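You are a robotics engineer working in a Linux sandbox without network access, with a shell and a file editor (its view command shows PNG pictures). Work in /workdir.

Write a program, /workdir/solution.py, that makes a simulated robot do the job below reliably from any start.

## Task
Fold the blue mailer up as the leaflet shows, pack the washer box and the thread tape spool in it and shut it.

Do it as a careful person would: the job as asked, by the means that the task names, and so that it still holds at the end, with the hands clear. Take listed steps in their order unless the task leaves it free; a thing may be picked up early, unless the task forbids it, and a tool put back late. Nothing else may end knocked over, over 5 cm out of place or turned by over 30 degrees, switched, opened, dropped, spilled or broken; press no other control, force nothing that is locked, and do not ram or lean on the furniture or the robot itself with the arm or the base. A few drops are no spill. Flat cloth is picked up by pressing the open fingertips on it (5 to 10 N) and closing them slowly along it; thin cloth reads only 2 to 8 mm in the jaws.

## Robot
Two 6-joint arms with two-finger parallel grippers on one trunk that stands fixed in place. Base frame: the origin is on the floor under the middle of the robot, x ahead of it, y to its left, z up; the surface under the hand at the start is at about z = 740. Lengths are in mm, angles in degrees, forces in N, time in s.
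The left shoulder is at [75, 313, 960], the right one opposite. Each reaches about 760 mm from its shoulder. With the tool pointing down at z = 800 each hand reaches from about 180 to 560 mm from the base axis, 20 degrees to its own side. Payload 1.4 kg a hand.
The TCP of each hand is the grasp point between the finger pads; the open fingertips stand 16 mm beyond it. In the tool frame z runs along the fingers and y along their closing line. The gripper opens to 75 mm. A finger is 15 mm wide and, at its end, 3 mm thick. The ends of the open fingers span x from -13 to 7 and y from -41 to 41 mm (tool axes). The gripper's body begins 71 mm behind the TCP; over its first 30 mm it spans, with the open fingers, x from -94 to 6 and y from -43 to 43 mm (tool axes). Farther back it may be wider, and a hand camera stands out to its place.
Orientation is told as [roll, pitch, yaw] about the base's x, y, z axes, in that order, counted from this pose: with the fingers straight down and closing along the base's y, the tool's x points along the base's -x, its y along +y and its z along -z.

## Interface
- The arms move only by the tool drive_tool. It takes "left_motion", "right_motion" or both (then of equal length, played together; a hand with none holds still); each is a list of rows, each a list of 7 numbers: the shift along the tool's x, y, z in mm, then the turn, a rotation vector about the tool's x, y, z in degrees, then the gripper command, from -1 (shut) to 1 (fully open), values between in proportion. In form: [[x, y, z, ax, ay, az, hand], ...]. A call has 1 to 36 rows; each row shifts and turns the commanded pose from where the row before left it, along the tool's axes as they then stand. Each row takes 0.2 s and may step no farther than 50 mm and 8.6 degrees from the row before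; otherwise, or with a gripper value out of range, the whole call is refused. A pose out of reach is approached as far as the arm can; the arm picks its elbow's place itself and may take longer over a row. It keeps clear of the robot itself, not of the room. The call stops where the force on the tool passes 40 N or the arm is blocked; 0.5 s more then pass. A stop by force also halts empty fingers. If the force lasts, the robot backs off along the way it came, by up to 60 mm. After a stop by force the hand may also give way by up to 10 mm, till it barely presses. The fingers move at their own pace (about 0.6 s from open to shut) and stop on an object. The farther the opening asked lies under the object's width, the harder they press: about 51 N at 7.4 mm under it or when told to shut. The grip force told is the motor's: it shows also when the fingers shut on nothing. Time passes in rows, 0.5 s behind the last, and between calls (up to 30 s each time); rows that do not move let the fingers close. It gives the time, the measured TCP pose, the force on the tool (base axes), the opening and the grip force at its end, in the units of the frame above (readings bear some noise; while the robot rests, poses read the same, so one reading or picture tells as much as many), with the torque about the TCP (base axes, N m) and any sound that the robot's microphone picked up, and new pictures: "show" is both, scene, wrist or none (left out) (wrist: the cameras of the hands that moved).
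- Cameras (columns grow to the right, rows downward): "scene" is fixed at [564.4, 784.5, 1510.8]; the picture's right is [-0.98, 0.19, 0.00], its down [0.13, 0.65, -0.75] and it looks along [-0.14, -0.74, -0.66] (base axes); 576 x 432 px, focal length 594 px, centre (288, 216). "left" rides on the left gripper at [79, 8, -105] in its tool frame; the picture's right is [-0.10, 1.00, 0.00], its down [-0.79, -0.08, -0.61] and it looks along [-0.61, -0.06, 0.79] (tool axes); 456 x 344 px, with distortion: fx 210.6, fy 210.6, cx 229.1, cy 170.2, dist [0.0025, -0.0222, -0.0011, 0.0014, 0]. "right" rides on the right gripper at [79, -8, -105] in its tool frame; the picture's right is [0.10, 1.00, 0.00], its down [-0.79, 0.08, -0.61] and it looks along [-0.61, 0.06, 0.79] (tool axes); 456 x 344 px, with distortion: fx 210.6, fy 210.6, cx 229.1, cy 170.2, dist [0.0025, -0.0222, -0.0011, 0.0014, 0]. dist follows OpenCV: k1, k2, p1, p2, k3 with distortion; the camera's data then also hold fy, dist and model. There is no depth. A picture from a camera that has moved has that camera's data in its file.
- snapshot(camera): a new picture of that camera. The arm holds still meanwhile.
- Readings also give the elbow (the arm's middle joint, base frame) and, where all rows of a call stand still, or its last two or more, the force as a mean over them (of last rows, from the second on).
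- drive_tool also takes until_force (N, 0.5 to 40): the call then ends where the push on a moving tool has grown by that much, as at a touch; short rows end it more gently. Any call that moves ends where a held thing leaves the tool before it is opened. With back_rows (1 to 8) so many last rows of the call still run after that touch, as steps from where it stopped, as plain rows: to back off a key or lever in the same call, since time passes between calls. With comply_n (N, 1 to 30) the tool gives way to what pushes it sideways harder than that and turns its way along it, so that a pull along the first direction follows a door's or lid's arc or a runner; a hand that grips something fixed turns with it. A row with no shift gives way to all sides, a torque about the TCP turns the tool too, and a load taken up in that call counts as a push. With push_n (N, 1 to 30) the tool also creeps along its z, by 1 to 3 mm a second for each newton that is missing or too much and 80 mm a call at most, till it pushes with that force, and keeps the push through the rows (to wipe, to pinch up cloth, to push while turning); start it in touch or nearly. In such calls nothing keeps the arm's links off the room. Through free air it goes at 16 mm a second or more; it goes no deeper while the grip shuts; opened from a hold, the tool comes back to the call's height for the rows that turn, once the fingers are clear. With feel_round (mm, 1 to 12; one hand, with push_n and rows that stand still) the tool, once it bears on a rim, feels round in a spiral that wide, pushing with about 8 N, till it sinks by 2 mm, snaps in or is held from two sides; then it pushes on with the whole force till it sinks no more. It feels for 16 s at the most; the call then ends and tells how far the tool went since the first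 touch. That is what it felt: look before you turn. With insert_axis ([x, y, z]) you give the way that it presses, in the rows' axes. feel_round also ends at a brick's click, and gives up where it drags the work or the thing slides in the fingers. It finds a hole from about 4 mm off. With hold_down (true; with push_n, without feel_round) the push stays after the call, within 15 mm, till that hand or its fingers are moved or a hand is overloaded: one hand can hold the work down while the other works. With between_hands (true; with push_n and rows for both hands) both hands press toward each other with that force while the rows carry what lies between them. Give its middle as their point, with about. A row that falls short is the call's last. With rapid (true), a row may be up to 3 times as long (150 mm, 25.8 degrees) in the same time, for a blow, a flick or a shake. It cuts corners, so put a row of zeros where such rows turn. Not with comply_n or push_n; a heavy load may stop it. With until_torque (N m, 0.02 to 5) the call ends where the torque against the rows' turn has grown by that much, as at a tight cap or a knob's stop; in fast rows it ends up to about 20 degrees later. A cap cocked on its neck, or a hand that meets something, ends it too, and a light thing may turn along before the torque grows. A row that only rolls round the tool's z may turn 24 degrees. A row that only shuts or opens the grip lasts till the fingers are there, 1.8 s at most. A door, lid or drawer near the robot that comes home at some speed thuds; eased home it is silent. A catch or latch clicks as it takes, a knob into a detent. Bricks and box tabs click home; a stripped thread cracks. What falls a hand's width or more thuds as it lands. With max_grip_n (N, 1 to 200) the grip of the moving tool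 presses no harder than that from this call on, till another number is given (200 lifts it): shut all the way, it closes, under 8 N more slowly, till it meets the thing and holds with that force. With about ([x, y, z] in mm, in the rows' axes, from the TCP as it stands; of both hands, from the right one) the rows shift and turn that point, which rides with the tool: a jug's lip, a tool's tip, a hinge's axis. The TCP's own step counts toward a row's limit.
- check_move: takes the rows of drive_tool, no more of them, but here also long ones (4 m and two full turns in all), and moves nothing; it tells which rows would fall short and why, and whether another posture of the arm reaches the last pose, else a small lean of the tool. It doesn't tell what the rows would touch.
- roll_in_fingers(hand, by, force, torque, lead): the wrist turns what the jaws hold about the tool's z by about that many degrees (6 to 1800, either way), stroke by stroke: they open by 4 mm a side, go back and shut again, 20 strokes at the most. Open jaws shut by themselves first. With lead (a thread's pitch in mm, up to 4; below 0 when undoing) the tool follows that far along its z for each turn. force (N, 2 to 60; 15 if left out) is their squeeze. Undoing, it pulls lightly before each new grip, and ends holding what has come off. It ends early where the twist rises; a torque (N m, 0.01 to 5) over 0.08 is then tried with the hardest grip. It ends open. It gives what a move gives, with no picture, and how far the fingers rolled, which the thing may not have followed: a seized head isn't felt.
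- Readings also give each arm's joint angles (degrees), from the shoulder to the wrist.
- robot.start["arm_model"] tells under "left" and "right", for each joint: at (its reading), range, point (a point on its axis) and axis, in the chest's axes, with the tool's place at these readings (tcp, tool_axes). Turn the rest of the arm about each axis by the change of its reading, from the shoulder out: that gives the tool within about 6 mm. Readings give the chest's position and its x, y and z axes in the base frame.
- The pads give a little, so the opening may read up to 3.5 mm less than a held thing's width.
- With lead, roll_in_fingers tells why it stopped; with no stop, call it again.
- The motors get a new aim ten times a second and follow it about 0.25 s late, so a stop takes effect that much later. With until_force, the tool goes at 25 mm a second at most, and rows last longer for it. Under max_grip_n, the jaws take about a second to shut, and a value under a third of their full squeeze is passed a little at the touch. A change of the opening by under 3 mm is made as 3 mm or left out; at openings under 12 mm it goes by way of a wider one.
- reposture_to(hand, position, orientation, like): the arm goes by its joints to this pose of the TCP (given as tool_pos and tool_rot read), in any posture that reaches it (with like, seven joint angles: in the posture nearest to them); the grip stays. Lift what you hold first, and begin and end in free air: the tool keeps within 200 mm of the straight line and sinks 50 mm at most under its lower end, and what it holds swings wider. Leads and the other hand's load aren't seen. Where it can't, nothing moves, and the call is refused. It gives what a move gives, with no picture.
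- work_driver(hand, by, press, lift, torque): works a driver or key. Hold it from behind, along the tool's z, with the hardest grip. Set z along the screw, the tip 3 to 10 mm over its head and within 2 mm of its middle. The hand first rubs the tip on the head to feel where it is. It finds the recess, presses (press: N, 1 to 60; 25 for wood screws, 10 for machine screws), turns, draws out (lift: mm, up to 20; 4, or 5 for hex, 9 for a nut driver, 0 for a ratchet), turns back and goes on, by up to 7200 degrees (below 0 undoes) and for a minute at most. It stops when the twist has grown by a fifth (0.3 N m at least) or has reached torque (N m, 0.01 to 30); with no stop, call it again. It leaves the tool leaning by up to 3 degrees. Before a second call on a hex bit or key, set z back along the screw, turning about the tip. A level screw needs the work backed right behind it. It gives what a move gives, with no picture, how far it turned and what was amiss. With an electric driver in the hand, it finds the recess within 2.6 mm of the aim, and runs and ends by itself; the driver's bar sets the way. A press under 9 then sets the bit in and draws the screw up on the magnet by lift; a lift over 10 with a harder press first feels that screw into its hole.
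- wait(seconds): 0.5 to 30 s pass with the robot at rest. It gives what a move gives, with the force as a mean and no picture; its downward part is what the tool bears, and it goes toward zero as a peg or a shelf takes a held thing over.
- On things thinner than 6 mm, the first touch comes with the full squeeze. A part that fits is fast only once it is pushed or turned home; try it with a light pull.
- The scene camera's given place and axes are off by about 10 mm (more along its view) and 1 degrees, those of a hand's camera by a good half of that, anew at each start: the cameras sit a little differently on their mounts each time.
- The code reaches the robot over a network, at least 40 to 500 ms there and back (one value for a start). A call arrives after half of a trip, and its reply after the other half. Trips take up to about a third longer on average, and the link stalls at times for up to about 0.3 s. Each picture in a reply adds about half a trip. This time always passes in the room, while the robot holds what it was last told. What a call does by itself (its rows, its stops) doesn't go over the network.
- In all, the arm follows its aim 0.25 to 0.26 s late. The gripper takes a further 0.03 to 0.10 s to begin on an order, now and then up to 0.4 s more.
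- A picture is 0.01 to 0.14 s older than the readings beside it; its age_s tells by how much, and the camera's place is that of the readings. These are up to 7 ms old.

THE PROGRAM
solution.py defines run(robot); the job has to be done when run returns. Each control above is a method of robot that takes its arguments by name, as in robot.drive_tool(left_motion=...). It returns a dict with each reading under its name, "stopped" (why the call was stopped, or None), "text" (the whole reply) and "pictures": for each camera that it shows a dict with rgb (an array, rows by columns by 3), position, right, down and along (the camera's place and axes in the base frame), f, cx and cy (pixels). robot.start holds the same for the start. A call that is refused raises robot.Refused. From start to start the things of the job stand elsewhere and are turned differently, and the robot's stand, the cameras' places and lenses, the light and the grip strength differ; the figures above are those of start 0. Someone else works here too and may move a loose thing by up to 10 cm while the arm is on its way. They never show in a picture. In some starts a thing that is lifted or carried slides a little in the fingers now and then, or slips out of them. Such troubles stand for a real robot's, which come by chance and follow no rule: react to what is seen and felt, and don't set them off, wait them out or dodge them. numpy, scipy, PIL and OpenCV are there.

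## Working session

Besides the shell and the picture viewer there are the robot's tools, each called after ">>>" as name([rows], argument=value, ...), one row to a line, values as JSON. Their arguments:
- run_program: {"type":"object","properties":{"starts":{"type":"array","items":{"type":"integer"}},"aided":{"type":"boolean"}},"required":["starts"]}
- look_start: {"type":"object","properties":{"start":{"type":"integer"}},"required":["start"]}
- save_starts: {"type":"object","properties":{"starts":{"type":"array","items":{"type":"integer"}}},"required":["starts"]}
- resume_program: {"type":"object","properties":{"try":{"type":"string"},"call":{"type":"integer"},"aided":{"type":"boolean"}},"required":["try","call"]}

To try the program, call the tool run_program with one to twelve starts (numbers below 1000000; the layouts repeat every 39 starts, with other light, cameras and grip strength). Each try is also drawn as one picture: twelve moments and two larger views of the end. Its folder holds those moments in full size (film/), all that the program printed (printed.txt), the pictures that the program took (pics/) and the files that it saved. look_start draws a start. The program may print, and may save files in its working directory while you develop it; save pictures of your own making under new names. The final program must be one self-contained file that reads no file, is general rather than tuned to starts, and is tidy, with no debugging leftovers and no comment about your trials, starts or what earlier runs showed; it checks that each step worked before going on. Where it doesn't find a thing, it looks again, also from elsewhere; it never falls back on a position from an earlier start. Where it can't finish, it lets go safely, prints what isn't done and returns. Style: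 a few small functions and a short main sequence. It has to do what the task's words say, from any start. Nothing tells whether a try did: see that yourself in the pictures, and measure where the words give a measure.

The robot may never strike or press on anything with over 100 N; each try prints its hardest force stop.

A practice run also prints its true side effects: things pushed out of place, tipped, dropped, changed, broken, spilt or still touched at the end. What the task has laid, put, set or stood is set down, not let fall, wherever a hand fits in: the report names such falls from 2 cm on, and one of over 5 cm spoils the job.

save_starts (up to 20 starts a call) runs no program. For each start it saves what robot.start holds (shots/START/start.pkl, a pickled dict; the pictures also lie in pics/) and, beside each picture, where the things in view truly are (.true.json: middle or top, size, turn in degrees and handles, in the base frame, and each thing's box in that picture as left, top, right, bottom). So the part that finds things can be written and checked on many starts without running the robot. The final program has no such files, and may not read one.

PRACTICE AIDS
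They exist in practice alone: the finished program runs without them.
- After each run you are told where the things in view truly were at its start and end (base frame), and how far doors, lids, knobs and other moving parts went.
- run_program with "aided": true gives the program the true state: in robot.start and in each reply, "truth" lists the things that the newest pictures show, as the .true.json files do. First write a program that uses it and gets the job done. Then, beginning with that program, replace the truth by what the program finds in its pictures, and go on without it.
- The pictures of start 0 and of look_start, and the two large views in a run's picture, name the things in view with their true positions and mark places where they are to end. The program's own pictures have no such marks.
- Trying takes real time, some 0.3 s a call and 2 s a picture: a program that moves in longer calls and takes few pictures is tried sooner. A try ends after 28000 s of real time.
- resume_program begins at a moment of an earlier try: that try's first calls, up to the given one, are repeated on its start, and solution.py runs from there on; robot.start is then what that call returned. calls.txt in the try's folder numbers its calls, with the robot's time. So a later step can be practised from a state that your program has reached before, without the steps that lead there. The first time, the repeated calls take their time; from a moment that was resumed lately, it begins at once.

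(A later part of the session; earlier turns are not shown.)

```bash
cd /workdir/src; sed -n 1,430p steps.py
```

```text
# ---------------------------------------------------------------- looking round

STANDS = [frame(p=shift) @ flat(0, 0, -90) for shift in ((0, 0, 0), (60, 120, 60), (90, -60, 60))]
SURVEY = (([340, 350, 230], [0, -.2, 1], [1, -.2, 0]), ([140, 380, 230], [.25, -.2, 1], [1, -.2, 0]),
          ([260, 450, 220], [0, -.35, 1], [0, -1, 0]))
WORK_VIEWS = (([130, -40, 110], [.15, -.5, .85], [0, -1, 0]), ([135, 0, 150], [0, -.2, 1], [1, 0, 0]),
              ([190, 20, 120], [.55, .1, .83], [-1, 0, 0]), ([130, 0, 120], [.5, 0, .85], [1, 0, 0]),
              ([190, -50, 150], [.62, -.2, .75], [0, -1, 0]))


def survey(cell):
    """Finds the blank, the table and the goods, and chooses where to work."""
    views = []
    for stand in STANDS:
        views += cell.tour(stand, SURVEY)
        for arm in cell.arms.values():
            own = [view for view in views if view.arm is arm]
            tints = np.array([view.tint(2, 0) for view in own])
            arm.mount, arm.cast = find_mount(own), np.median([arm.cast, *tints[tints > .17]])
        if (blank := find_blank(views)) is not None:
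            break
    check(blank is not None, "the blank isn't to be seen")
    cell.box = blank
    cell.see_blank(views)
    cell.goods = {good: find_good(views, good, cell.table, cell.box @ panel_frames({})) for good in GOODS}
    cell.bench, cell.edge_pose = choose_bench(cell.table), choose_edge_pose(cell.table)
    cell.turning = choose_turning_place(cell.table, cell.box, cell.edge_pose)


def choose_bench(table):
    """The pose for folding: between the arms, well on the table, and with room for the right forearm."""
    def amiss(bench):
        rooms = table.depth(bench[:3, 3]), *table.room_at(apply(bench, [[70, 0, 0], [260, 130, 0]]))
        return abs(bench[1, 3]) + np.maximum(np.subtract([80, 60, 50], rooms), 0) @ [9, 9, 3]
    return min((flat(400, y, -90 + y / 10) for y in range(-160, 61, 4)), key=amiss)


def at_edge(table, x, yaw):
    """The blank's pose with its front wall over the table's edge, this far along the edge."""
    overhang = 22 + 28 * abs(table.inward[1])       # an edge that runs along the trunk leaves the hand less room
    out = table.depth(turn(UP, yaw) @ FRONT_RIM) + overhang
    return flat(*(x * np.cross(UP, table.inward) - out * table.inward)[:2], yaw)


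def crowding(table, points):
    """About how many of these points lie on or beside something that stands on the table."""
    return np.sum(np.clip(1 - table.room_at(points) / 20, 0, 1) * (table.depth(points) > 35))


def choose_edge_pose(table):
    """The pose at the edge that leaves the arms the most leeway for swinging the floor up."""
    def score(box):
        rim = apply(box, RIM_START)
        aims = [(-1, each) for each in swing_aims(box)] + [(1, hold_back_wall(box, height)) for height in (5, 60)]
        ease = min(15, *(joint_leeway(side, each.pose) for side, each in aims))
        gap = min(70, rim[RIM_START[:, 1] < 54, 0].min() - 110, *(trunk_gap(each.pose) for _, each in aims))
        return ease + gap / 3 - abs(place(box)[2] - square) / 10 - crowding(table, rim) / 3
    square = np.degrees(np.arctan2(-table.inward[0], table.inward[1]))
    return max((at_edge(table, x, square + d) for x in range(-100, 440, 20) for d in range(-28, 29, 4)), key=score)


# ---------------------------------------------------------------- sliding the blank

MIDDLE = frame(p=[0, 50, 0])
PRESS_POINTS = ((0, -60), (0, 20), (0, 100), (0, 210), (150, 0), (60, 165), (60, -50),
                (-150, 0), (-60, 165), (-60, -50))


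def route(box, goal, turning):
    """The blank's poses after each stroke on its way to the goal. A wide turn is made at the turning place."""
    here, end, lays = place(box @ MIDDLE), place(goal @ MIDDLE), []
    while not lays or norm(way) > 1:
        way = end - here
        way[2] = (way[2] + 180) % 360 - 180
        if abs(way[2]) > 30:
            way[:2] = turning[:2] - here[:2]
            way[2] *= norm(way[:2]) < 90
        here = here + way / max(1, norm(way[:2]) / 80, abs(way[2]) / 22)
        lays.append(flat(*here) @ inv(MIDDLE))
    return lays


def choose_turning_place(table, box, goal):
    """Where to turn the blank, so that it sweeps nothing away and doesn't hang far over the edge."""
    def cost(turning):
        lays = route(box, goal, turning)
        rims = np.vstack([apply(lay, RIM_START) for lay in lays])
        return len(lays) + crowding(table, rims) / 3 + np.sum(table.depth(rims) < -50) / 15
    middle, along = apply(goal, MIDDLE[:3, 3]), np.cross(UP, table.inward)
    places = [middle + x * along + y * table.inward for x in range(-200, 41, 40) for y in range(0, 101, 20)]
    return min(places, key=cost)


def press(side, point, height, force=(0, 0, 0), pace=25):
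    """Closed fingertips over a point of the table, leaning back as far as the reach asks."""
    reach = (point - shoulder(side)) * [1, 1, 0]
    wrist = UP - unit(reach) * np.interp(norm(reach), [380, 650], [0, .8]) + [0, -.25 * side, 0]
    return aim(np.eye(4), point + height * UP, wrist, [-.3, -side, 0], force=force, pace=pace)


def choose_press_points(table, box, target):
    """For each hand where a stroke starts and ends, allowing for slip: far apart, on the table and within reach."""
    def ease(side, ends):
        poses = [press(side, end, 5).pose for end in ends]
        return min(*(leeway(side, pose) for pose in poses), *(table.room_at(ends) - 25),
                   *(440 - table.depth(apply(pose, np.vstack(HAND))).max() for pose in poses))

    def score(pair):
        (right, _, right_ease), (left, _, left_ease) = pair
        gap = clearance(press(1, right[0], 5).pose, apply(press(-1, left[0], 5).pose, np.vstack(HAND)))
        gap = min(gap - 60, (left - right)[:, 1].min() - 70)
        return 30 * min(right_ease, left_ease, gap / 3, 10) + norm(left[0] - right[0])
    ends = [np.array([apply(pose, [*point, 0]) for pose in (box, target)]) for point in PRESS_POINTS]
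    ends = [np.array([start, end + (end - start) * (.15 + 9 / max(norm(end - start), 6))]) for start, end in ends]
    options = [[(each, side, ease(side, each)) for each in ends] for side in NAME]
    return {side: each for each, side, _ in max(product(*options), key=score)}


def stroke(cell, target):
    """Presses on the blank with both hands and slides it toward the target."""
    points, ways = choose_press_points(cell.table, cell.box, target), {}
    for side, (start, end) in points.items():
        pull = 3.5 * (end - start) / max(norm(end - start), 10) - 9 * UP
        ways[side] = [press(side, start, 70, pace=45), press(side, start, 8), press(side, start, 4, -9 * UP, 10),
                      press(side, start, 4, pull), press(side, end, 4, pull, 12), press(side, end, 5, pace=10),
                      press(side, end, 30, pace=15), press(side, end - [0, 70 * side, 0], 130, pace=40).opened(75)]
    cell.move(ways)
    cell.box = target
    cell.see_blank([cell.view(side) for side in NAME])


def lies_at_edge(cell):
    off = place(inv(cell.edge_pose) @ cell.box)
    out = cell.table.inward @ (apply(cell.box, FRONT_RIM) - apply(cell.edge_pose, FRONT_RIM))
    return abs(off[0]) < 20 and abs(off[2]) < 5 and abs(out) < 7


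def slide_to_edge(cell):
    for _ in range(20):
        along = cell.edge_pose[:3, 3] @ np.cross(UP, cell.table.inward)
        cell.edge_pose = at_edge(cell.table, along, place(cell.edge_pose)[2])
        if lies_at_edge(cell):
            return
        stroke(cell, route(cell.box, cell.edge_pose, cell.turning)[0])
    raise Trouble("the blank doesn't slide to the table's edge")


def measure_arms(cell):
    """Learns the arms' errors in the postures of the work."""
    cell.see_blank(cell.tour(cell.bench, WORK_VIEWS))


# ---------------------------------------------------------------- front and back wall

FRONT_RIM, SLOPE, SWING = np.array([-50, -112, 0]), 67, 104      # where the finger hooks, how steeply, how far


def walled(box, side, wall, angle):
    """A wall's frame: x along its crease toward this side, y into the box and z up the wall."""
    R = [[1, 0, 0], [0, -wall * sin(angle), wall * cos(angle)], [0, cos(angle), sin(angle)]]
    return sided(box, side) @ frame(R, [0, wall * HALF_DEPTH, 1.5])


def tipped(box, angle):
    """The mailer's frame with the floor swung up about the back crease."""
    return box @ panel_frames({"floor": angle})[0]


def hold_back_wall(box, height, force=0):
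    back = np.interp(place(box)[2], [-115, -98], [.58, .44])
    return aim(box, [55, 84, height], [.56, back, .6], [1, 0, 0], force=[0, 0, -force])


def hook(box, angle, force=0):
    """The left hand's lower finger under the front wall, with the floor swung up by this angle."""
    def ray(a):
        return np.array([0, -cos(a), sin(a)])
    slope = np.interp(angle, [10, 45], [SLOPE, 60])
    point = apply(tipped(np.eye(4), angle), FRONT_RIM) - 25 * ray(max(angle, slope))
    push = force * (ray(angle + 90) - ray(angle) * (angle < slope))
    return aim(box, point, ray(slope), [-1, 0, 0], 72, UP, push, pace=14)


def under_rim(box, raised=0):
    """The left hand's way down past the front wall's rim and under it, upright at first to keep off the trunk."""
    way = ((-12, 130, 80, 40), (-12, 30, 84, 35), (-10, 0, 83, 15), (-4, -13, 74, 10), (8, -26, SLOPE, 10))
    rim = apply(tipped(np.eye(4), raised), FRONT_RIM)
    return [aim(box, rim + [0, y, z], [0, -cos(slope), sin(slope)], [-1, 0, 0], 72, UP, pace=pace)
            for y, z, slope, pace in way]


def wall_load(F, height, press, torque):
    """The force and the torque of a pinch so high up a wall that presses the crease down and bends the wall inward."""
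    down = F[:3, :3].T @ [0, 0, -press]
    return down, np.cross([0, 0, -height], down) - [torque, 0, 0]


def wall_grip(box, side, angle, gap=0, press=0, torque=0, tilt=38, pace=14):
    """A hand's pinch on the front wall."""
    F = walled(box, side, -1, angle)
    return aim(F, [44, 0, 34], tilted(tilt), [1, 0, 0], gap, None, *wall_load(F, 34, press, torque), pace)


def front_grip(box, angle, gap=0, **loads):
    """The left hand's steeper pinch, which it keeps while the front wall turns a long way."""
    return wall_grip(box, -1, angle, gap, tilt=24, **loads)


def swing_aims(box):
    """The left hand's chief poses while it swings the floor up and lays it down again."""
    return [*under_rim(box)[1:], hook(box, 50), hook(box, SWING), front_grip(tipped(box, 57), 5), front_grip(box, 72)]


def pinches_card(cell, side):
    return 1 < cell.arms[side].opening < 7


def swing_floor(cell):
    """Creases the back wall: the right hand holds it down, and the left one swings the floor up over it.
    On its way back the left hand pinches the front wall."""
    raised = max(cell.angles["back"], 0)
    if raised < 8:
        slide_to_edge(cell)
    box, lifted = cell.box, hold_back_wall(cell.box, 15)
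    cell.go(1, hold_back_wall(box, 12).shifted(110 * UP, 40), hold_back_wall(box, 30), hold_back_wall(box, 9),
            hold_back_wall(box, 5, 11))
    cell.go(-1, *under_rim(box, raised),
            *(hook(box, angle, .7 + angle / 130) for angle in np.linspace(raised + 10, SWING, 9)))
    cell.wait(3)
    cell.go(-1, hook(box, 85), hook(box, 65), *(front_grip(tipped(box, 57), 3, gap) for gap in (66, 20, 0, 0)))
    cell.angles["floor"] = 57
    cell.rest({1: [hold_back_wall(box, 9), lifted, lifted.backed(60)]})


def catch_front(cell):
    """Pinches the front wall where it has been left standing."""
    floor = cell.angles["floor"]
    around = front_grip(tipped(cell.box, floor), max(cell.angles["front"], 57 - floor), 72)
    cell.go(-1, around.backed(60).shifted(50 * UP, 40), around.backed(45), around, around.opened(0), around.opened(0))


def bend_front(cell):
    """Lays the floor down by the pinched front wall, takes it to the bench and bends that wall well over."""
    box, turned = cell.box, yawed(cell.bench, 24)
    way, lower = untwist(inv(box) @ turned), [angle for angle in (45, 33, 20) if angle < cell.angles["floor"]]
    cell.go(-1, *(front_grip(tipped(box, angle), 72 - 1.2 * angle, press=1) for angle in lower),
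            front_grip(box, 74, press=2, torque=110),
            *(front_grip(box @ twist(way * share), 85, press=2, torque=130) for share in np.linspace(0, 1, 5)),
            *(front_grip(turned, angle, press=1 + angle / 50, torque=2.1 * angle) for angle in (100, 115, 128, 140)))
    check(pinches_card(cell, -1), "the front wall has slipped from the fingers")
    cell.wait(11)
    cell.box, cell.angles["floor"] = yawed(cell.bench, -10), 0
    cell.go(-1, front_grip(turned, 115, press=1, torque=100), front_grip(turned, 88, press=1),
            front_grip(cell.box, 88, press=1), front_grip(cell.box, 85))
    let_go(cell, -1)


def crease_front(cell):
    """Raises the front wall, and the back wall by half. After a mishap either the floor or the lid may lie flat."""
    if cell.tries:
        cell.look(*({"floor": floor, "back": back, "front": front} for floor, back, front in
                    ((0, 0, 0), (25, 25, 0), (50, 50, 0), (0, 45, 25), (0, 45, 60))))
    if cell.angles["floor"] < 40 and cell.angles["front"] < 20:
        swing_floor(cell)
    else:
        catch_front(cell)
    check(pinches_card(cell, -1), "the front wall wasn't caught")
    bend_front(cell)
    cell.look({"front": 81, "back": 45})
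    check(cell.angles["front"] > 72, "the front wall doesn't stay up")


def let_go(cell, side, distance=70, gap=30):
    """Opens a hand and draws it back."""
    cell.hold(None)
    here = cell.arms[side].aim
    slack = Aim(here.pose, gap)
    cell.rest({side: [here.opened(here.gap), slack, slack.backed(distance), slack.backed(distance).shifted(40 * UP)]})


def crease_back(cell):
    """Bends the back wall well over by its right ear."""
    def grip(angle, gap=0, torque=0, out=0, pace=14):
        F = walled(box, 1, 1, angle)
        load = wall_load(F, 33, torque / 108 + (torque > 0), torque)
        return aim(F, [104 + out, 0, 33 + out / 4], tilted(30), [-1, 0, 0], gap, None, *load, pace)
    box, rest = cell.box, cell.angles["back"]
    first = max(rest, 47) + 10
    cell.go(1, grip(80, 45, out=90, pace=40), grip(first, 45, out=45, pace=30), grip(first, 45, pace=20),
            grip(first), grip(first))
    check(pinches_card(cell, 1), "the back wall wasn't caught")
    cell.go(1, *(grip(angle, torque=4 * (angle - max(rest, angle / 2))) for angle in np.linspace(first + 15, 140, 5)))
    cell.wait(11)
    cell.rest({1: [grip(110, torque=100), grip(84), grip(84, 30), grip(84, 30, out=45, pace=30),
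                   grip(84, 30, out=90, pace=40)]})
    cell.look({"back": 78})
    check(cell.angles["back"] > 68, "the back wall doesn't stay up")


def take_front_wall(cell, side):
    """One hand takes the box by its front wall and holds it at the bench."""
    if cell.holder == side:
        return
    if cell.holder:
        let_go(cell, cell.holder)
        cell.look()
    around = wall_grip(cell.box, side, cell.angles["front"], 36, pace=20)
    cell.go(side, around.backed(70).shifted(50 * UP, 40), around.backed(45), around, around.opened(0),
            wall_grip(cell.box, side, 88, press=1), wall_grip(cell.bench, side, 88, press=2))
    check(pinches_card(cell, side), "the front wall wasn't caught")
    cell.box, cell.angles["front"] = cell.bench, 88
    cell.hold(side)
    cell.look()


def back_to_bench(cell):
    """Slides the box back if it has wandered from the bench."""
    off = place(inv(cell.bench) @ cell.box)
    if norm(off[:2]) > 25 or abs(off[2]) > 8:
        take_front_wall(cell, -1)
        let_go(cell, -1)
        cell.look()


# ---------------------------------------------------------------- ears and sides

def fold_ear(cell, side, wall):
    """Pokes an ear far inward, so that it springs back to square. At first its wall comes along."""
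    def poke(angle, force=0, clear=0):
        F = walled(cell.box, side, wall, np.interp(angle, [70, 110], [90, rest]))
        normal = np.array([-sin(angle), cos(angle), 0])
        height = np.interp(angle, [40, 70, 130], [25, 17, 8]) if wall > 0 else 17
        lean = np.interp(angle, [0, 60, 150], [-.05, .05, .45])
        return aim(F, [85 + 36 * cos(angle), 36 * sin(angle), height] - (5 + clear) * normal,
                   tilted(np.interp(height, [17, 25], [35, 41])) + [0, lean, 0], [-1, 0, 0],
                   force=force * (normal - .35 * UP * (angle > 95)), pace=14)
    take_front_wall(cell, -side)
    ear, rest = named(side, WALL[wall] + " ear"), cell.angles[WALL[wall]]
    before, after = poke(0, clear=12 + .7 * (90 - rest)), poke(85, clear=8)
    cell.go(side, before.backed(70, 40), before.backed(35), before,
            *(poke(angle, np.interp(angle, [0, 20, 150], [0, 1.6, 2.4])) for angle in np.linspace(20, 150, 7)))
    cell.wait(6)
    cell.rest({side: [poke(125, 1), poke(105), after, after.backed(70)]})
    cell.look({ear: 88})
    check(cell.angles[ear] > 65, "an ear doesn't stay in")


ROLL = ((45, 50, 40), (70, 48, 40), (100, 45, 39), (115, 42, 38), (130, 38, 37), (145, 33, 36), (160, 30, 32))


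def on_inner_wall(raised, bent, out):
    """A point on the inner wall's outside, with the outer wall raised and the inner one bent over by these angles."""
    legs = ((HEIGHT, raised), (7, raised + bent / 2), (out, raised + bent), (2, raised + bent - 90))
    return np.array([HALF_WIDTH, 0, 1.5]) + sum(length * tilted(90 - angle) for length, angle in legs)


def astride(F, point, tilt, gap, force=(0, 0, 0), pace=12):
    """A hand astride a side of the box, with its inner finger at this point."""
    wrist = tilted(tilt) * cos(32) + [0, -sin(32), 0]
    return aim(F, point, wrist, [0, -1, 0], gap, tilted(90 + tilt), force, pace=pace)


def raise_side(cell, side):
    """The holding hand rolls the box a little, the other gets under the lifted side and raises it."""
    def rolled(share):
        roll = hinge([-side * HALF_WIDTH, 0, 0], [0, -side, 0], 15 * share)
        return wall_grip(frame(p=8 * share * UP) @ box @ roll, -side, 88)
    box, F, under = cell.box, sided(cell.box, side), on_inner_wall(20, 15, 40)
    cell.go(-side, rolled(.5), rolled(1))
    cell.go(side, astride(F, under + [70, 0, 25], 58, 0, pace=40), astride(F, under + [40, 0, -4], 58, 0, pace=25),
            astride(F, under, 58, 0, pace=20))
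    cell.go(-side, rolled(.5), wall_grip(box, -side, 88, press=3))
    cell.go(side, *(astride(F, on_inner_wall(raised, bent, 42), 55, gap, raised / 80 * tilted(-raised - bent))
                    for raised, bent, gap in ((36, 14, 0), (52, 15, 20), (68, 16, 40), (84, 20, 54))))


def rolling(box, side, bent, prop, out, raised=90, loose=0):
    """One finger props the outer wall so high up, and the other rolls the inner wall over and down."""
    point = on_inner_wall(raised, bent, out)
    span = point - ([HALF_WIDTH, 0, 0] + prop * tilted(90 - raised) + 2 * tilted(180 - raised))
    return astride(sided(box, side), point + loose / 2 * unit(span), np.degrees(np.arctan2(span[2], -span[0])),
                   norm(span) + loose, np.array([-1.2 * (bent < 90), 0, -bent / 50]) * (not loose))


def around_lid(box, side, angle, gap, out=0, pace=20):
    return aim(walled(box, side, 1, angle), [62 + out, 0, 112 + out / 3], tilted(70), UP, gap, pace=pace)


def hold_upright(cell, side):
    """One hand sets the back wall upright, so that its ear is out of the way, and holds the box by the lid."""
    cell.go(side, *(around_lid(cell.box, side, *each) for each in
                    ((88, 70, 95, 40), (80, 70, 80), (80, 70), (84, 8), (92, 8), (92, 0))))
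    check(pinches_card(cell, side), "the lid wasn't caught")
    cell.hold(side)


def seat_tabs(cell, side):
    """Pinches the inner wall to the outer one; then the inner finger alone drags its tabs down into their slots."""
    def inner(x, height, gap, out=0, down=0):
        return astride(F, [x, 0, height], 0, gap, [out, down / 4, -down])
    F = sided(cell.box, side)
    cell.go(side, inner(57, 24, 30, 0, 1), inner(51, 15, 36, 0, 1), inner(49, 4, 38, 0, 3))
    height = cell.arms[side].pose()[2, 3] - TABLE + 10
    cell.go(side, *(inner(87 - gap, height, gap) for gap in (38, 24, 15, 9, 9, 9)))
    cell.work(inner(78, height, 9, 4, 2), inner(78, height, 15, 4, 3), *[inner(78, height, 15, 4.5, 16)] * 3)
    free = inner(55, height, 60)
    cell.work(inner(78, height, 15, 2, 8), inner(72, height, 22, 0, 3), free, free.shifted(75 * UP, 25))


def press_side(cell, side):
    """Presses on top of a side with the fingers' slanting edge, so that its tabs click home."""
    def top(height, force=0, pace=20):
        return aim(sided(cell.box, side), [62, -4, height], tilted(37) + [0, -.12, 0], [-1, 0, 0],
                   force=[0, 0, -force], pace=pace)
    cell.go(side, top(85).backed(45), top(80), top(62, 2, 10), top(61, 24))
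    cell.wait(1.5)
    cell.rest({side: [top(61, 2), top(85), top(85).backed(45)]})


def side_angles(side, *angles):
    return {named(side, part): angle for part, angle in zip(("outer", "top", "inner"), angles)}


def stands(cell, side):
    return cell.angles[named(side, "outer")] > 80


def begin_roll(cell, side):
```

```bash
cd /workdir/src; sed -n 430,870p steps.py; cat dev.py x1.py lg.sh
```

```text
def begin_roll(cell, side):
    """Brings the outer wall upright and the inner wall half over, from flat or from where they have sprung to."""
    if cell.angles[named(side, "outer")] < 25:
        cell.clicked = False
        raise_side(cell, side)
        cell.go(side, *(rolling(cell.box, side, *each) for each in ROLL[:3]))
    else:
        above = [rolling(cell.box, side, 85, 45, 39, raised, 14 * (raised < 55)) for raised in (54, 60, 75, 90)]
        cell.go(side, above[0].backed(60, 40), *above, rolling(cell.box, side, *ROLL[2]))


def fold_side(cell, side):
    """Raises the outer wall, and locks the inner wall over the ears."""
    sprung, locked = side_angles(side, 52, 48, 63), side_angles(side, 90, 90, 90)
    take_front_wall(cell, -side)
    begin_roll(cell, side)
    cell.angles.update(sprung)
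    if not stands(cell, -side):
        let_go(cell, -side)
        hold_upright(cell, -side)
    cell.go(side, *(rolling(cell.box, side, *each) for each in ROLL[3:]))
    cell.wait(4)
    seat_tabs(cell, side)
    press_side(cell, side)
    let_go(cell, -side, 95, 50)
    cell.angles["front"] = cell.angles["back"] = 88 if cell.clicked or stands(cell, -side) else 82
    cell.look(*[locked] if cell.clicked else [sprung, side_angles(side, 0, 0, 0), side_angles(side, 90, 80, 100)])
    check(stands(cell, side), "the side has sprung open")
    check(cell.clicked or cell.tries > 1, "the tabs haven't clicked home")


# ---------------------------------------------------------------- the goods

FAR, TILTS = 660, (32, 42)
FOLDED = {crease: 90 for crease in PANELS if crease.split()[-1] not in ("floor", "lid", "flap", "wing")}


def rim_points(box, angles):
    frames = (box @ panel_frames(angles))[RIM_PANEL]
    return np.einsum("nij,nj->ni", frames[:, :3, :3], RIM_START) + frames[:, :3, 3]


def other_goods(cell, good):
    """The poses of the other goods that are known to lie on the table."""
    return [pose for other, pose in cell.goods.items() if other is not good and pose is not None]


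def grasp(pose, tilt, slope=0, gap=75, force=0, pace=20):
    """The left hand round a good, leaning toward the x of its pose."""
    return aim(pose @ hinge([0, 0, 9], [1, 0, 0], slope), [-tilt / 14, 0, 2 + 6 * sin(tilt)], tilted(tilt),
               [1, 0, 0], gap, force=[0, 0, -force], pace=pace)


def choose_grasp(cell, good, pose, mailer, tilts):
    """How easily the good can be taken at this pose beside the mailer's points, and by which pose, tilt and slope."""
    def ease(option):
        taking = grasp(*option)
        poses = taking.pose, taking.backed(100).pose, taking.shifted(30 * UP).pose
        return min(min(leeway(-1, each), clearance(each, points) / 2 - 4, 14) for each in poses) - abs(option[2]) / 3
    others = [apply(other, GOODS[0].solid * [1.4, 1.4, 1]) for other in other_goods(cell, good)]
    points = np.vstack([mailer[mailer[:, 2] > TABLE + 10], *others, np.zeros(3)])
    poses = [yawed(pose, heading) for heading in range(0, 360, 20 if good.round else 180)]
    best = max(product(poses, tilts, (0,) if good.round else (0, -10, 10)), key=ease)
    return ease(best), best


def seek(cell, good, views):
    """Finds the good in these views or, failing that, from elsewhere."""
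    for stand in (*STANDS, None):
        cell.goods[good] = find_good(views, good, cell.table, cell.box @ panel_frames(cell.angles))
        if cell.goods[good] is not None:
            return
        check(stand is not None, f"the {good.name} isn't to be seen")
        views = cell.tour(frame(p=50 * UP) @ stand, SURVEY)


def within_reach(pose):
    """The pose, or one nearer to the left arm if it lies too far out for a grasp."""
    way = (shoulder(-1) - pose[:3, 3]) * [1, 1, 0]
    return frame(p=unit(way) * (norm(way) - FAR + 35)) @ pose if norm(way) > FAR else pose


def draw_near(cell, good):
    """Slides a good within reach, with a fingertip on top of it."""
    def tip(point, height, force=0, pace=15):
        return aim(np.eye(4), point + (good.height + height) * UP, UP + 1.1 * near, np.cross(near, UP),
                   force=force * (near / 2 - UP), pace=pace)
    start, cell.goods[good] = cell.goods[good][:3, 3], within_reach(cell.goods[good])
    end = cell.goods[good][:3, 3]
    near = unit(end - start)
    cell.go(-1, tip(start + 30 * near, 60, pace=35), tip(start, 12), tip(start, -3, 3), tip(end, -3, 3),
            tip(end - 5 * near, 0), tip(end, 50))


def reach_round(cell, good, tilts):
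    """Brings the open left hand round the good, with a look from above and one at the end. Gives the grasp."""
    arm, mailer = cell.arms[-1], rim_points(cell.box, cell.angles)
    for looks in range(10):
        if looks and within_reach(cell.goods[good]) is not cell.goods[good]:
            draw_near(cell, good)
        _, hold = choose_grasp(cell, good, within_reach(cell.goods[good]), mailer, tilts)
        near, over = grasp(*hold).backed(30), grasp(*hold).backed(100, 40)
        far = not looks or arm.opening < 70 or norm(over.pose[:3, 3] - arm.pose()[:3, 3]) > 60
        if far:
            cell.go(-1, over.shifted(60 * UP, 40), over)
        if not far or looks > 3:
            cell.go(-1, over, near, grasp(*hold).backed(14, 10), grasp(*hold, force=1, pace=5))
            seen = find_good([cell.view(-1)], good, cell.table, cell.box @ panel_frames(cell.angles))
            if seen is None or norm(seen[:3, 3] - hold[0][:3, 3]) < 12:
                return hold
            cell.go(-1, near, over)
        seek(cell, good, [cell.view(-1)])
    raise Trouble(f"the hand can't get round the {good.name}")


def pick(cell, good, tilts):
    """Takes the good with the left hand and lifts it a little. Gives the hand's tilt."""
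    hold = reach_round(cell, good, tilts)
    cell.go(-1, grasp(*hold, gap=0, force=1), *[grasp(*hold, gap=0)] * 3, grasp(*hold[:2], gap=0).shifted(26 * UP, 15),
            max_grip_n=25)
    check(holds(cell, good), f"the {good.name} wasn't caught")
    return hold[1]


def holds(cell, good):
    return -6 < cell.arms[-1].opening - good.width < 4


def put(cell, good, pose, tilt, over):
    """Carries the good by way of these poses, sets it down at the last one and lets go."""
    cell.go(-1, *(grasp(each, tilt, gap=0, pace=25) for each in over))
    check(holds(cell, good), f"the {good.name} has slipped out")
    cell.go(-1, grasp(frame(p=12 * UP) @ pose, tilt, gap=0, pace=12), grasp(pose, tilt, gap=0, force=1.5, pace=4))
    check(holds(cell, good), f"the {good.name} has slipped out")
    free = grasp(pose, tilt, gap=good.width + 7)
    cell.go(-1, free, free, free.backed(20, 10), free.backed(45), free.backed(45).shifted(60 * UP), max_grip_n=200)


def swept_points(cell):
    """The points that the blank passes on its way to the edge and on to the bench, and those where the hands work."""
    lays = [cell.box, *route(cell.box, cell.edge_pose, cell.turning)]
    carried = [flat(*each) for each in np.linspace(place(cell.edge_pose), place(yawed(cell.bench, 24)), 6)]
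    carried += [yawed(cell.bench, yaw) for yaw in (12, 0, -10)]
    hands = apply(cell.bench, list(product(range(-280, 281, 40), range(-100, 121, 44), [0])))
    rims = [rim_points(each, {}) for each in lays] + [rim_points(each, {"back": 45}) for each in carried]
    return np.vstack([hands, *rims])


def clear_way(cell, good):
    """Moves the good aside if it lies in the blank's way or couldn't be packed from where it is."""
    def suits(pose, margin):
        return (norm((swept - pose[:3, 3])[:, :2], axis=1).min() > 45 + 2 * margin
                and choose_grasp(cell, good, pose, folded, TILTS)[0] > margin)
    swept, folded = swept_points(cell), rim_points(cell.bench, FOLDED)
    if cell.goods[good] is None:
        seek(cell, good, [])
    if suits(cell.goods[good], 3):
        return
    spots = GRID[::5, ::5][(cell.table.room[::5, ::5] > 55) & (norm(GRID[::5, ::5] - shoulder(-1), axis=2) < 720)]
    poses = [flat(*spot[:2], np.degrees(np.arctan2(*(shoulder(-1) - spot)[1::-1])))
             for spot in sorted(spots, key=lambda spot: norm(spot - cell.goods[good][:3, 3]))
             if all(norm(spot - other[:3, 3]) > 95 for other in other_goods(cell, good))]
    pose = next((pose for margin in (8, 3, 0) for pose in poses if suits(pose, margin)), None)
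    check(pose is not None, f"there is no room for the {good.name}")
    tilt = pick(cell, good, [tilt for tilt in (18, *TILTS) if leeway(-1, grasp(pose, tilt).pose) > 0] or TILTS)
    put(cell, good, pose, tilt, [frame(p=26 * UP) @ pose])
    cell.goods[good] = pose


def carry_in(cell, good):
    """Carries the good round the lid's wing and over the left side, and sets it on the floor's free half."""
    back_to_bench(cell)
    tilt = pick(cell, good, TILTS)
    start = apply(inv(cell.box), cell.goods[good][:3, 3])
    x, y = 31 * cell.free_half, tilt - 29
    way = [(-205, np.clip(start[1], 0, 110), 26), (-205, -5, 26), (-150, -5, 72), (x, -5, 72), (x, y, 62), (x, y, 3)]
    *over, slot = [cell.box @ frame(turn(UP, -90), point) for point in way]
    put(cell, good, slot, tilt, over)
    cell.rest({-1: [cell.arms[-1].aim.shifted(-130 * cell.box[:3, 0] - 20 * cell.box[:3, 1])]})


def pack(cell, good):
    """Puts the good in the box, unless it has slipped into it already."""
    spot = find_inside(cell.look(), good, cell.box) if cell.tries else None
    if spot is None:
        carry_in(cell, good)
        spot = find_inside(cell.look(), good, cell.box)
    check(spot is not None, f"the {good.name} isn't in the box")
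    cell.goods[good], cell.free_half = None, -1 if spot[0] > 0 else 1


# ---------------------------------------------------------------- the lid

LID_CREASE = np.array([0, HALF_DEPTH, HEIGHT + THICK / 2])


def lidded(box, side, lean):
    """The lid's frame, like a wall's, at this lean from the vertical."""
    return walled(box @ frame(p=HEIGHT * UP), side, 1, 90 + lean)


def flapped(box, side, lean, bend):
    return lidded(box, side, lean) @ frame(turn([-1, 0, 0], bend), LID_DEPTH * UP)


def lean_of_lid(cell):
    return cell.angles["back"] + cell.angles["lid"] - 90


def take_lid(cell, side):
    """One hand holds the box by the lid, from the side, across the wing that is still flat."""
    def grip(lean, gap=0, press=0):
        return aim(lidded(cell.box, side, lean), [59, 0, 28], tilted(65), -UP, gap, force=[0, 0, -press])
    if cell.holder != side:
        around = grip(lean_of_lid(cell), 56)
        cell.go(side, around.backed(125, 40), around, around.opened(0), grip(0, press=3), grip(0, press=3))
        check(pinches_card(cell, side), "the lid wasn't caught")
        cell.angles["lid"] = 90 - cell.angles["back"]
        cell.hold(side)
        cell.look()


def take_flap(cell, side):
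    """One hand holds the box by the folded flap."""
    F = flapped(cell.box, side, lean_of_lid(cell), cell.angles["flap"])
    around = aim(F, [44, 0, 22], tilted(45), [1, 0, 0], 40)
    pressed = Aim(around.pose, 0, np.r_[-5 * UP, 0, 0, 0], around.pace)
    cell.go(side, around.backed(70, 40), around, around.opened(0), pressed, pressed)
    check(pinches_card(cell, side), "the flap wasn't caught")
    cell.hold(side)
    cell.look()


def fold_wing(cell, side):
    """One finger sweeps the wing inward; the other gets behind the lid, and both squeeze the wing on."""
    def sweep(angle, gap=0, force=0, clear=0, out=31):
        normal = np.array([-sin(angle), cos(angle), 0])
        point = [77 + out * cos(angle), out * sin(angle), np.interp(angle, [90, 150], [48, 38])]
        point = point - (clear + np.interp(angle, [0, 80, 100], [5.5, 4.5, 1.5])) * normal
        wrist = tilted(65) + [0, np.interp(angle, [0, 60, 95, 135], [.14, .25, .25, .05]), 0]
        return aim(lidded(cell.box, side, lean_of_lid(cell)), point, wrist, -UP, gap, [0, -1, 0],
                   force * np.clip(1 - rest / (angle + 1), 0, 1) * normal * [1, angle < 100, 0], pace=14)
    wing = named(side, "wing")
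    rest = cell.angles[wing]
    before, after = sweep(0, clear=14, out=35), sweep(85, 42, clear=6, out=26)
    cell.work(before.backed(50, 40), before, sweep(20, 0, .9, out=35), sweep(40, 0, 1.7, out=35))
    cell.work(sweep(60, 0, 2.4, out=33), sweep(78, 46, 3.1))
    cell.work(sweep(95, 46, 3.5), sweep(115, 39, 3.2), sweep(135, 28, 2.1))
    cell.work(sweep(150, 19), sweep(160, 14))
    cell.wait(6)
    cell.work(sweep(150, 17, out=26), sweep(130, 26, 1, out=26), sweep(110, 36, out=26), after, after.backed(45))
    cell.rest({side: []})
    cell.look({wing: 92})
    check(cell.angles[wing] > 86, "a wing doesn't stay in")


def fold_first_wing(cell):
    back_to_bench(cell)
    take_lid(cell, -1)
    fold_wing(cell, 1)


def poke_flap(cell, angle, force=0, clear=0, pace=10):
    """The right hand's closed fingertips behind the flap, which is bent by this angle."""
    normal, out = np.array([0, cos(angle), -sin(angle)]), np.interp(angle, [50, 100], [44, 37])
    point = [25, out * sin(angle), LID_DEPTH + out * cos(angle)] - (5 + clear) * normal
    wrist = tilted(np.interp(angle, [0, 90], [36, 24])) + [0, .12, 0]
    return aim(lidded(cell.box, 1, lean_of_lid(cell)), point, wrist, [1, 0, 0],
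               force=force * np.array([0, cos(angle - 18), -sin(angle - 18)]), pace=pace)


def push_flap_over(cell):
    """Pushes the flap on in small steps, the harder the more the fingertips lag."""
    reached, force = 10, 3
    for _ in range(14):
        goal = min(reached + 15, 104)
        cell.work(poke_flap(cell, goal, force))
        _, ahead, up = apply(inv(lidded(cell.box, 1, lean_of_lid(cell))), cell.arms[1].pose()[:3, 3])
        reached = np.degrees(np.arctan2(ahead, up - LID_DEPTH)) + 7
        force = np.clip(force + (goal - reached) / 8, 3, 10)
        if reached > 100:
            return


def fold_flap(cell):
    """Pokes the flap over, only so far that it still springs against the front wall when shut."""
    take_lid(cell, -1)
    before = poke_flap(cell, 0, clear=16, pace=20)
    cell.work(before.backed(55, 40), before, poke_flap(cell, 10, 1.5))
    push_flap_over(cell)
    cell.wait(4)
    after = poke_flap(cell, 55, clear=8)
    cell.work(poke_flap(cell, 80, 2), after, after.backed(50))
    cell.rest({1: []})
    cell.look({"flap": 62})
    check(cell.angles["flap"] > 45, "the flap doesn't stay bent")


def fold_second_wing(cell):
    if cell.holder:
        let_go(cell, -1, 125, 36)
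        cell.look()
    take_flap(cell, 1)
    fold_wing(cell, -1)
    let_go(cell, 1, gap=36)
    cell.look()


def straddle(box, lean, bend, force, loose=0):
    """The right hand astride the crease between lid and flap, with a finger on each."""
    front = apply(flapped(np.eye(4), 1, lean, bend), [0, -1.5, 33])
    gap = apply(lidded(np.eye(4), 1, lean), [0, -1.5, (front[2] - 60) / cos(lean)])[1] - front[1]
    return aim(box, front, tilted(np.interp(lean, [0, 26], [32, 12])), [1, 0, 0], gap + loose, [0, 1, 0],
               [0, -force / 10, -force], pace=12)


def wedged(cell):
    """The lid's lean and the flap's bend, as the places of the fingertips on them tell."""
    arm = cell.arms[1]
    tips = apply(inv(cell.box) @ arm.pose(), [[3, s * arm.opening / 2, 0] for s in (1, -1)]) - LID_CREASE
    front, rear = sorted(tips, key=lambda tip: tip[1])
    lean = np.degrees(np.arctan2(-rear[1], rear[2])) + 1
    _, back, up = turn([1, 0, 0], -lean) @ front
    return lean, np.degrees(np.arctan2(-back, up - LID_DEPTH)) + 5


def tighten_wedge(cell, least):
    """Squeezes the flap toward the lid till it will pass behind the front wall, but not till it loses its spring."""
    for _ in range(4):
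        (lean, bend), here = wedged(cell), cell.arms[1].aim
        check(cell.angles["flap"] > 97 and abs(lean - lean_of_lid(cell)) < 9, "the flap has slipped from the fingers")
        if bend > least:
            return
        cell.go(1, Aim(here.pose, here.gap - max(3, (least + 5 - bend) / 2.5), here.load, 4))
        cell.look({"lid": cell.angles["lid"], "flap": 116})
    raise Trouble("the flap doesn't bend far enough")


def tuck_flap(cell):
    """Wedges flap and lid between the fingers, and turns the hand about the lid's crease till the flap is in."""
    def at(lean, *grip):
        return straddle(cell.box @ hinge(LID_CREASE, [1, 0, 0], rest * (1 - lean / 48)), lean, *grip)
    rest = max(lean_of_lid(cell) - 3, 0)
    over = at(0, cell.angles["flap"], 0, 14)
    cell.go(1, over.shifted(cell.box[:3, :3] @ [60, -30, 40], 40), over.backed(20, 25), over, at(6, 85, 2.2, 14),
            at(11, 100, 3.6, 10), at(16, 102, 4), at(26, 116, 4.7))
    cell.look({"lid": 24 + rest / 2, "flap": 110})
    for lean, least in ((46, 116), (72, 113)):
        tighten_wedge(cell, least)
        here, crease = cell.arms[1].aim, apply(cell.box, LID_CREASE)
        cell.go(1, *(Aim(hinge(crease, cell.box[:3, 0], angle) @ here.pose, here.gap, here.load, 12)
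                     for angle in np.linspace(0, lean - lean_of_lid(cell), 4)[1:]))
        cell.look({"lid": lean, "flap": 120})
    check(lean_of_lid(cell) > 64 and cell.angles["flap"] > 95, "the flap hasn't gone in")


def shut(cell):
    """Tucks the flap in, presses the lid home and looks at it from low down."""
    def on_lid(lean, force=0, lift=0):
        point = apply(lidded(np.eye(4), 1, lean), [0, -1.5 - lift, 72])
        return aim(cell.box, point, [.15, .05, 1], [1, 0, 0], 66, [0, -1, 0], [0, 0, -force], [-33 * force, 0, 0], 12)
    if cell.tries:
        cell.look(*({"lid": lean, "flap": 80} for lean in (15, 45, 80)))
    if lean_of_lid(cell) < 64:
        tuck_flap(cell)
    else:
        cell.go(1, on_lid(73, lift=40))
    cell.go(1, on_lid(73, 4))
    cell.go(1, on_lid(82, 5.5), on_lid(90, 7), on_lid(91, 9))
    cell.wait(12)
    cell.rest({1: [on_lid(90, 3), on_lid(90, lift=10), on_lid(90, lift=60)]})
    cell.go(1, aim(cell.box, [200, -40, 40], [.85, -.1, .5], [0, -1, 0], pace=30))
    cell.angles["flap"] = 88
    cell.look({"lid": 90})
    cell.rest({1: []})
    check(lean_of_lid(cell) > 85, "the lid doesn't stay shut")


# ---------------------------------------------------------------- the job

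def get_clear(cell, side):
    """Lets go of what this hand holds, of a good only on the ground, and takes the hand back."""
    arm = cell.arms[side]
    here = arm.aim.opened(arm.aim.gap)
    if here.gap == 0 and arm.opening > 35:
        here = here.shifted((TABLE + 14 - here.pose[2, 3]) * UP, 10)
    slack = here.opened(min(arm.opening + 24, 75))
    if cell.bench is not None and norm(arm.pose() - home(cell.bench, side).pose) > 20:
        cell.go(side, here, slack, slack, slack.backed(60, 20), slack.backed(60).shifted(50 * UP), max_grip_n=200)
        cell.rest({side: []})


def attempt(cell, step, *args):
    """Tries a step up to four times, with a new look after each mishap. Gives what went wrong at last, or None."""
    for cell.tries in range(4):
        try:
            if cell.tries and cell.bench is not None:
                cell.look()
            step(cell, *args)
            return None
        except Exception as trouble:
            mishap = trouble
        cell.hold(None)
        for side in (1, -1) * 2:
            with suppress(Trouble, cell.robot.Refused):
                get_clear(cell, side)
    return mishap


STEPS = [("finding the things", survey),
         *((f"clearing the {good.name} out of the way", clear_way, good) for good in GOODS),
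         ("sliding the blank to the edge", slide_to_edge),
         ("measuring the arms", measure_arms),
         ("raising the front wall", crease_front),
         ("raising the back wall", crease_back),
         *((f"folding in the {named(side, WALL[wall])} ear", fold_ear, side, wall)
           for side, wall in product((1, -1), (-1, 1))),
         *((f"locking the {named(side, 'side')}", fold_side, side) for side in (-1, 1)),
         *((f"packing the {good.name}", pack, good) for good in GOODS),
         ("folding the right wing", fold_first_wing),
         ("folding the flap", fold_flap),
         ("folding the left wing", fold_second_wing),
         ("shutting the lid", shut)]


def run(robot):
    cell = Cell(robot)
    for index, (name, *step) in enumerate(STEPS):
        if mishap := attempt(cell, *step):
            print(f"Gave up {name}: {mishap}. Not done: {', '.join(name for name, *_ in STEPS[index:])}.")
            return
    print("The mailer is folded, packed and shut.")


# ================================================================ dev harness
import pickle, os, io, glob, time, sys, traceback
np.set_printoptions(precision=1, suppress=True, linewidth=220)
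G_ = globals()
class Pk(pickle.Pickler):
    def persistent_id(s, o):
        if isinstance(o, type) and G_.get(o.__name__) is o and o.__name__ in ('Cell', 'Arm', 'Aim', 'View', 'Table'): return o.__name__
        if isinstance(o, Good): return 'good%d' % GOODS.index(o)
        if isinstance(o, Spy): return 'robot'
class Upk(pickle.Unpickler):
    def persistent_load(s, k): return GOODS[int(k[4:])] if k.startswith('good') else None if k == 'robot' else G_[k]
def dump(o, f):
    with open(f, 'wb') as h: Pk(h).dump(o)
def load(f): return Upk(open(f, 'rb')).load()
def _vs(s):
    d = {k: v for k, v in s.__dict__.items() if k not in ('known', 'blue', 'rgb')}
    if '_png' not in d: d['_png'] = s._png = cv2.imencode('.png', s.rgb)[1].tobytes()
    return d
def _vl(s, d): s.__dict__.update(d); s.rgb = cv2.imdecode(np.frombuffer(d['_png'], np.uint8), 1)
View.__getstate__, View.__setstate__ = _vs, _vl
def log(*a):
    with open('log.txt', 'a') as f: print(*a, file=f)
def tname(n):
    n = n.replace('blue mailer ', '').replace('wall top', 'top').replace(' wall', '').replace('lid wing', 'wing')
    return 'flap' if 'flap' in n else n
def sh(n): return n.replace('right ', 'R').replace('left ', 'L').replace('front ear', 'fe').replace('back ear', 'be').replace('outer', 'o').replace('inner', 'i').replace('top', 't').replace('wing', 'w')
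class Spy:
    def __init__(s, r, n=0, true=None): s.r, s.start, s.n, s.last, s.lastn, s.true, s.fresh = r, r.start, n, r.start, n, true or {}, set(); s.note(r.start)
    def note(s, rep):
        for t in rep.get('truth') or []: s.true[tname(t['name'])] = t; s.fresh.add(tname(t['name']))
    def __getattr__(s, k):
        if k == 'Refused': return s.r.Refused
        def f(**kw):
            rep = getattr(s.r, k)(**kw); s.n += 1; s.note(rep)
            if 'left_tool_pos' in rep: s.last, s.lastn = rep, s.n
            for l in rep['text'].split('\n'):
                if l and not l.startswith(('time_s', 'left_', 'right_', 'chest', 'left joints', 'right joints', 'stops so far')) and (k != 'snapshot' or 'heard' in l): log('    TEXT', s.n, l[:170])
            return rep
        return f
def truth_line(c):
    T = c.robot.true
    if 'blue mailer' not in T: return ''
    m = T['blue mailer']
    return 'true %s %s t%s ' % (m['centre'], m['yaw'], m['tilt']) + ' '.join('%s=%.0f%s' % (sh(k), T[k]['now'], '' if k in c.robot.fresh else '?') for k in PANELS if k in T and abs(T[k].get('now', 0)) > 3)
def wrap(cls, name, after=None, before=None):
    f = getattr(cls, name)
    def g(s, *a, **k):
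        b = before(s, *a, **k) if before else None
        try: return f(s, *a, **k)
        finally:
            if after: after(s, b, *a, **k)
    setattr(cls, name, g)
def caller():
    f = sys._getframe(2)
    while f.f_code.co_name in ('g', 'go', 'rest', 'move', 'caller', 'moved', 'tour', 'brace'): f = f.f_back
    return '%s:%d' % (f.f_code.co_name, f.f_lineno)
def moved(c, b, ways, **k):
    M = c.box if c.box is not None else np.eye(4); out = []
    for side in ways:
        a = c.arms[side]; T, W = inv(M) @ a.pose(), inv(M) @ a.aim.pose
        out.append('%s p%s e%s o%.1f' % (a.name[0], T[:3, 3].round(), (T - W)[:3, 3], a.opening))
    log('  #%d %s t%.0f' % (c.robot.n, caller(), c.robot.last['time_s']), ' | '.join(out))
    if caller().split(':')[0] in PEEK or caller() in PEEK:
        c.robot.fresh = set()
        for side in ways: c.view(side)
        log('       ', truth_line(c))
def viewed(f):
    def g(c, side):
        v = f(c, side); dump(v, 'v%03d.pkl' % c.robot.n); return v
    return g
def before_look(c, *a, **k):
    if not (a and isinstance(a[0], list)): c.robot.fresh = set()
    return dict(box=c.box, angles=dict(c.angles), n=c.robot.n, holder=c.holder, t=time.process_time())
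def looked(c, b, *a, **k):
    log('  LOOK %d %s cpu %.1f est %s' % (c.robot.n, caller(), time.process_time() - b['t'], place(c.box)), ' '.join('%s=%.0f' % (sh(k), v) for k, v in c.angles.items() if abs(v) > 3))
    log('       ', truth_line(c))
    if not (a and isinstance(a[0], list)): dump(dict(b, end=c.robot.n, args=a, true=c.robot.true, fresh=c.robot.fresh, box2=c.box, angles2=c.angles), 'look%03d.pkl' % c.robot.n)
    else: log('        edge %.0f %.0f' % (np.degrees(np.arctan2(*c.table.inward[1::-1])), c.table.edge), 'goal', None if c.edge_pose is None else place(c.edge_pose), 'errors', c.arms[-1].errors, c.arms[1].errors)
PEEK = ()
Cell.view = viewed(Cell.view)
wrap(Cell, 'move', moved); wrap(Cell, 'look', looked, before_look); wrap(Cell, 'see_blank', looked, before_look)
def sig(r): return np.r_[r['time_s'] / 3, r['left_tool_pos'], r['right_tool_pos'], r['left_tool_rot'], r['right_tool_rot']]
def dev_run(robot, steps, upto=None):
    first = None
    if robot.start['time_s'] > 1:
        fs = sorted(glob.glob('/workdir/runs/*/sig_*.npy'))[::-1]; f = min(fs, key=lambda f: norm(np.load(f) - sig(robot.start)).round(0))
        d = load(f.replace('sig_', 'st_').replace('.npy', '.pkl')); cell = d['cell']; cell.robot = Spy(robot, d['n'], d['true']); cell.__dict__.setdefault('clicked', False); first = d['name']
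        log('resumed', f, norm(np.load(f) - sig(robot.start)))
    else: cell = Cell(Spy(robot))
    for name, step, *args in steps:
        if first and name != first: continue
        first = None; r = cell.robot
        if r.lastn:
            key = '%03d_%s' % (r.lastn, name.replace(' ', '-')); dump(dict(cell=cell, n=r.lastn, name=name, true=r.true), 'st_%s.pkl' % key); np.save('sig_%s.npy' % key, sig(r.last))
        if name == upto: break
        log('== %s (call %d)' % (name, r.lastn))
        try: DO(cell, step, *args)
        except Exception as e:
            log('FAILED', name, traceback.format_exc(limit=-3) if not isinstance(e, Trouble) else e); print('FAILED', name, e)
            r.fresh = set(); [cell.view(s) for s in NAME]; log('       ', truth_line(cell)); break
    log('end', cell.robot.last['time_s'], 'cpu %.0f' % time.process_time())
def DO(cell, step, *args):
    def logged(cell, *a):
        try: step(cell, *a)
        except Exception as e: log('TROUBLE', step.__name__, e); print('TROUBLE', step.__name__, e); raise
    m = attempt(cell, logged, *args)
    if m: raise m
SPLIT = ()
def splitting(f):
    def g(c, ways, **k):
        who = caller()
        if who.split(':')[0] not in SPLIT and who not in SPLIT: return f(c, ways, **k)
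        for i in range(max(map(len, ways.values()))):
            f(c, {s: [w[min(i, len(w) - 1)]] for s, w in ways.items()}, **k); k = {}
            c.robot.fresh = set(); ims = [c.robot.snapshot(camera='scene')['pictures']['scene']['rgb']] + [c.robot.snapshot(camera=NAME[s])['pictures'][NAME[s]]['rgb'] for s in (-1, 1)]
            cv2.imwrite('s%03d.png' % (c.robot.n - 3), np.hstack([cv2.resize(i, (576, 432)) for i in ims])[..., ::-1]); log('       ', truth_line(c))
    return g
Cell.move = splitting(Cell.move)
NAMES='survey clearS clearW slide measure front back earRF earRB earLF earLB sideL sideR packS packW wingR flap wingL shut'.split()
STEPS=[(n,*s[1:]) for n,s in zip(NAMES,STEPS)]+[('end',None)]
PEEK=()
def run(robot): dev_run(robot,STEPS,'end')
#!/bin/bash
# lg.sh run start from [to]
sed -n "/== $3/,/== ${4:-zzz}/p" /workdir/runs/$(printf %03d $((10#$1)))_start$2/log.txt | grep -v -e '^        edge' -e 'stops so far' | sed -E 's/ +/ /g; s/\[ /[/g; s/\.0\b//g; s/\. / /g; s/\.\]/]/g' | cut -c1-${W:-170}
```

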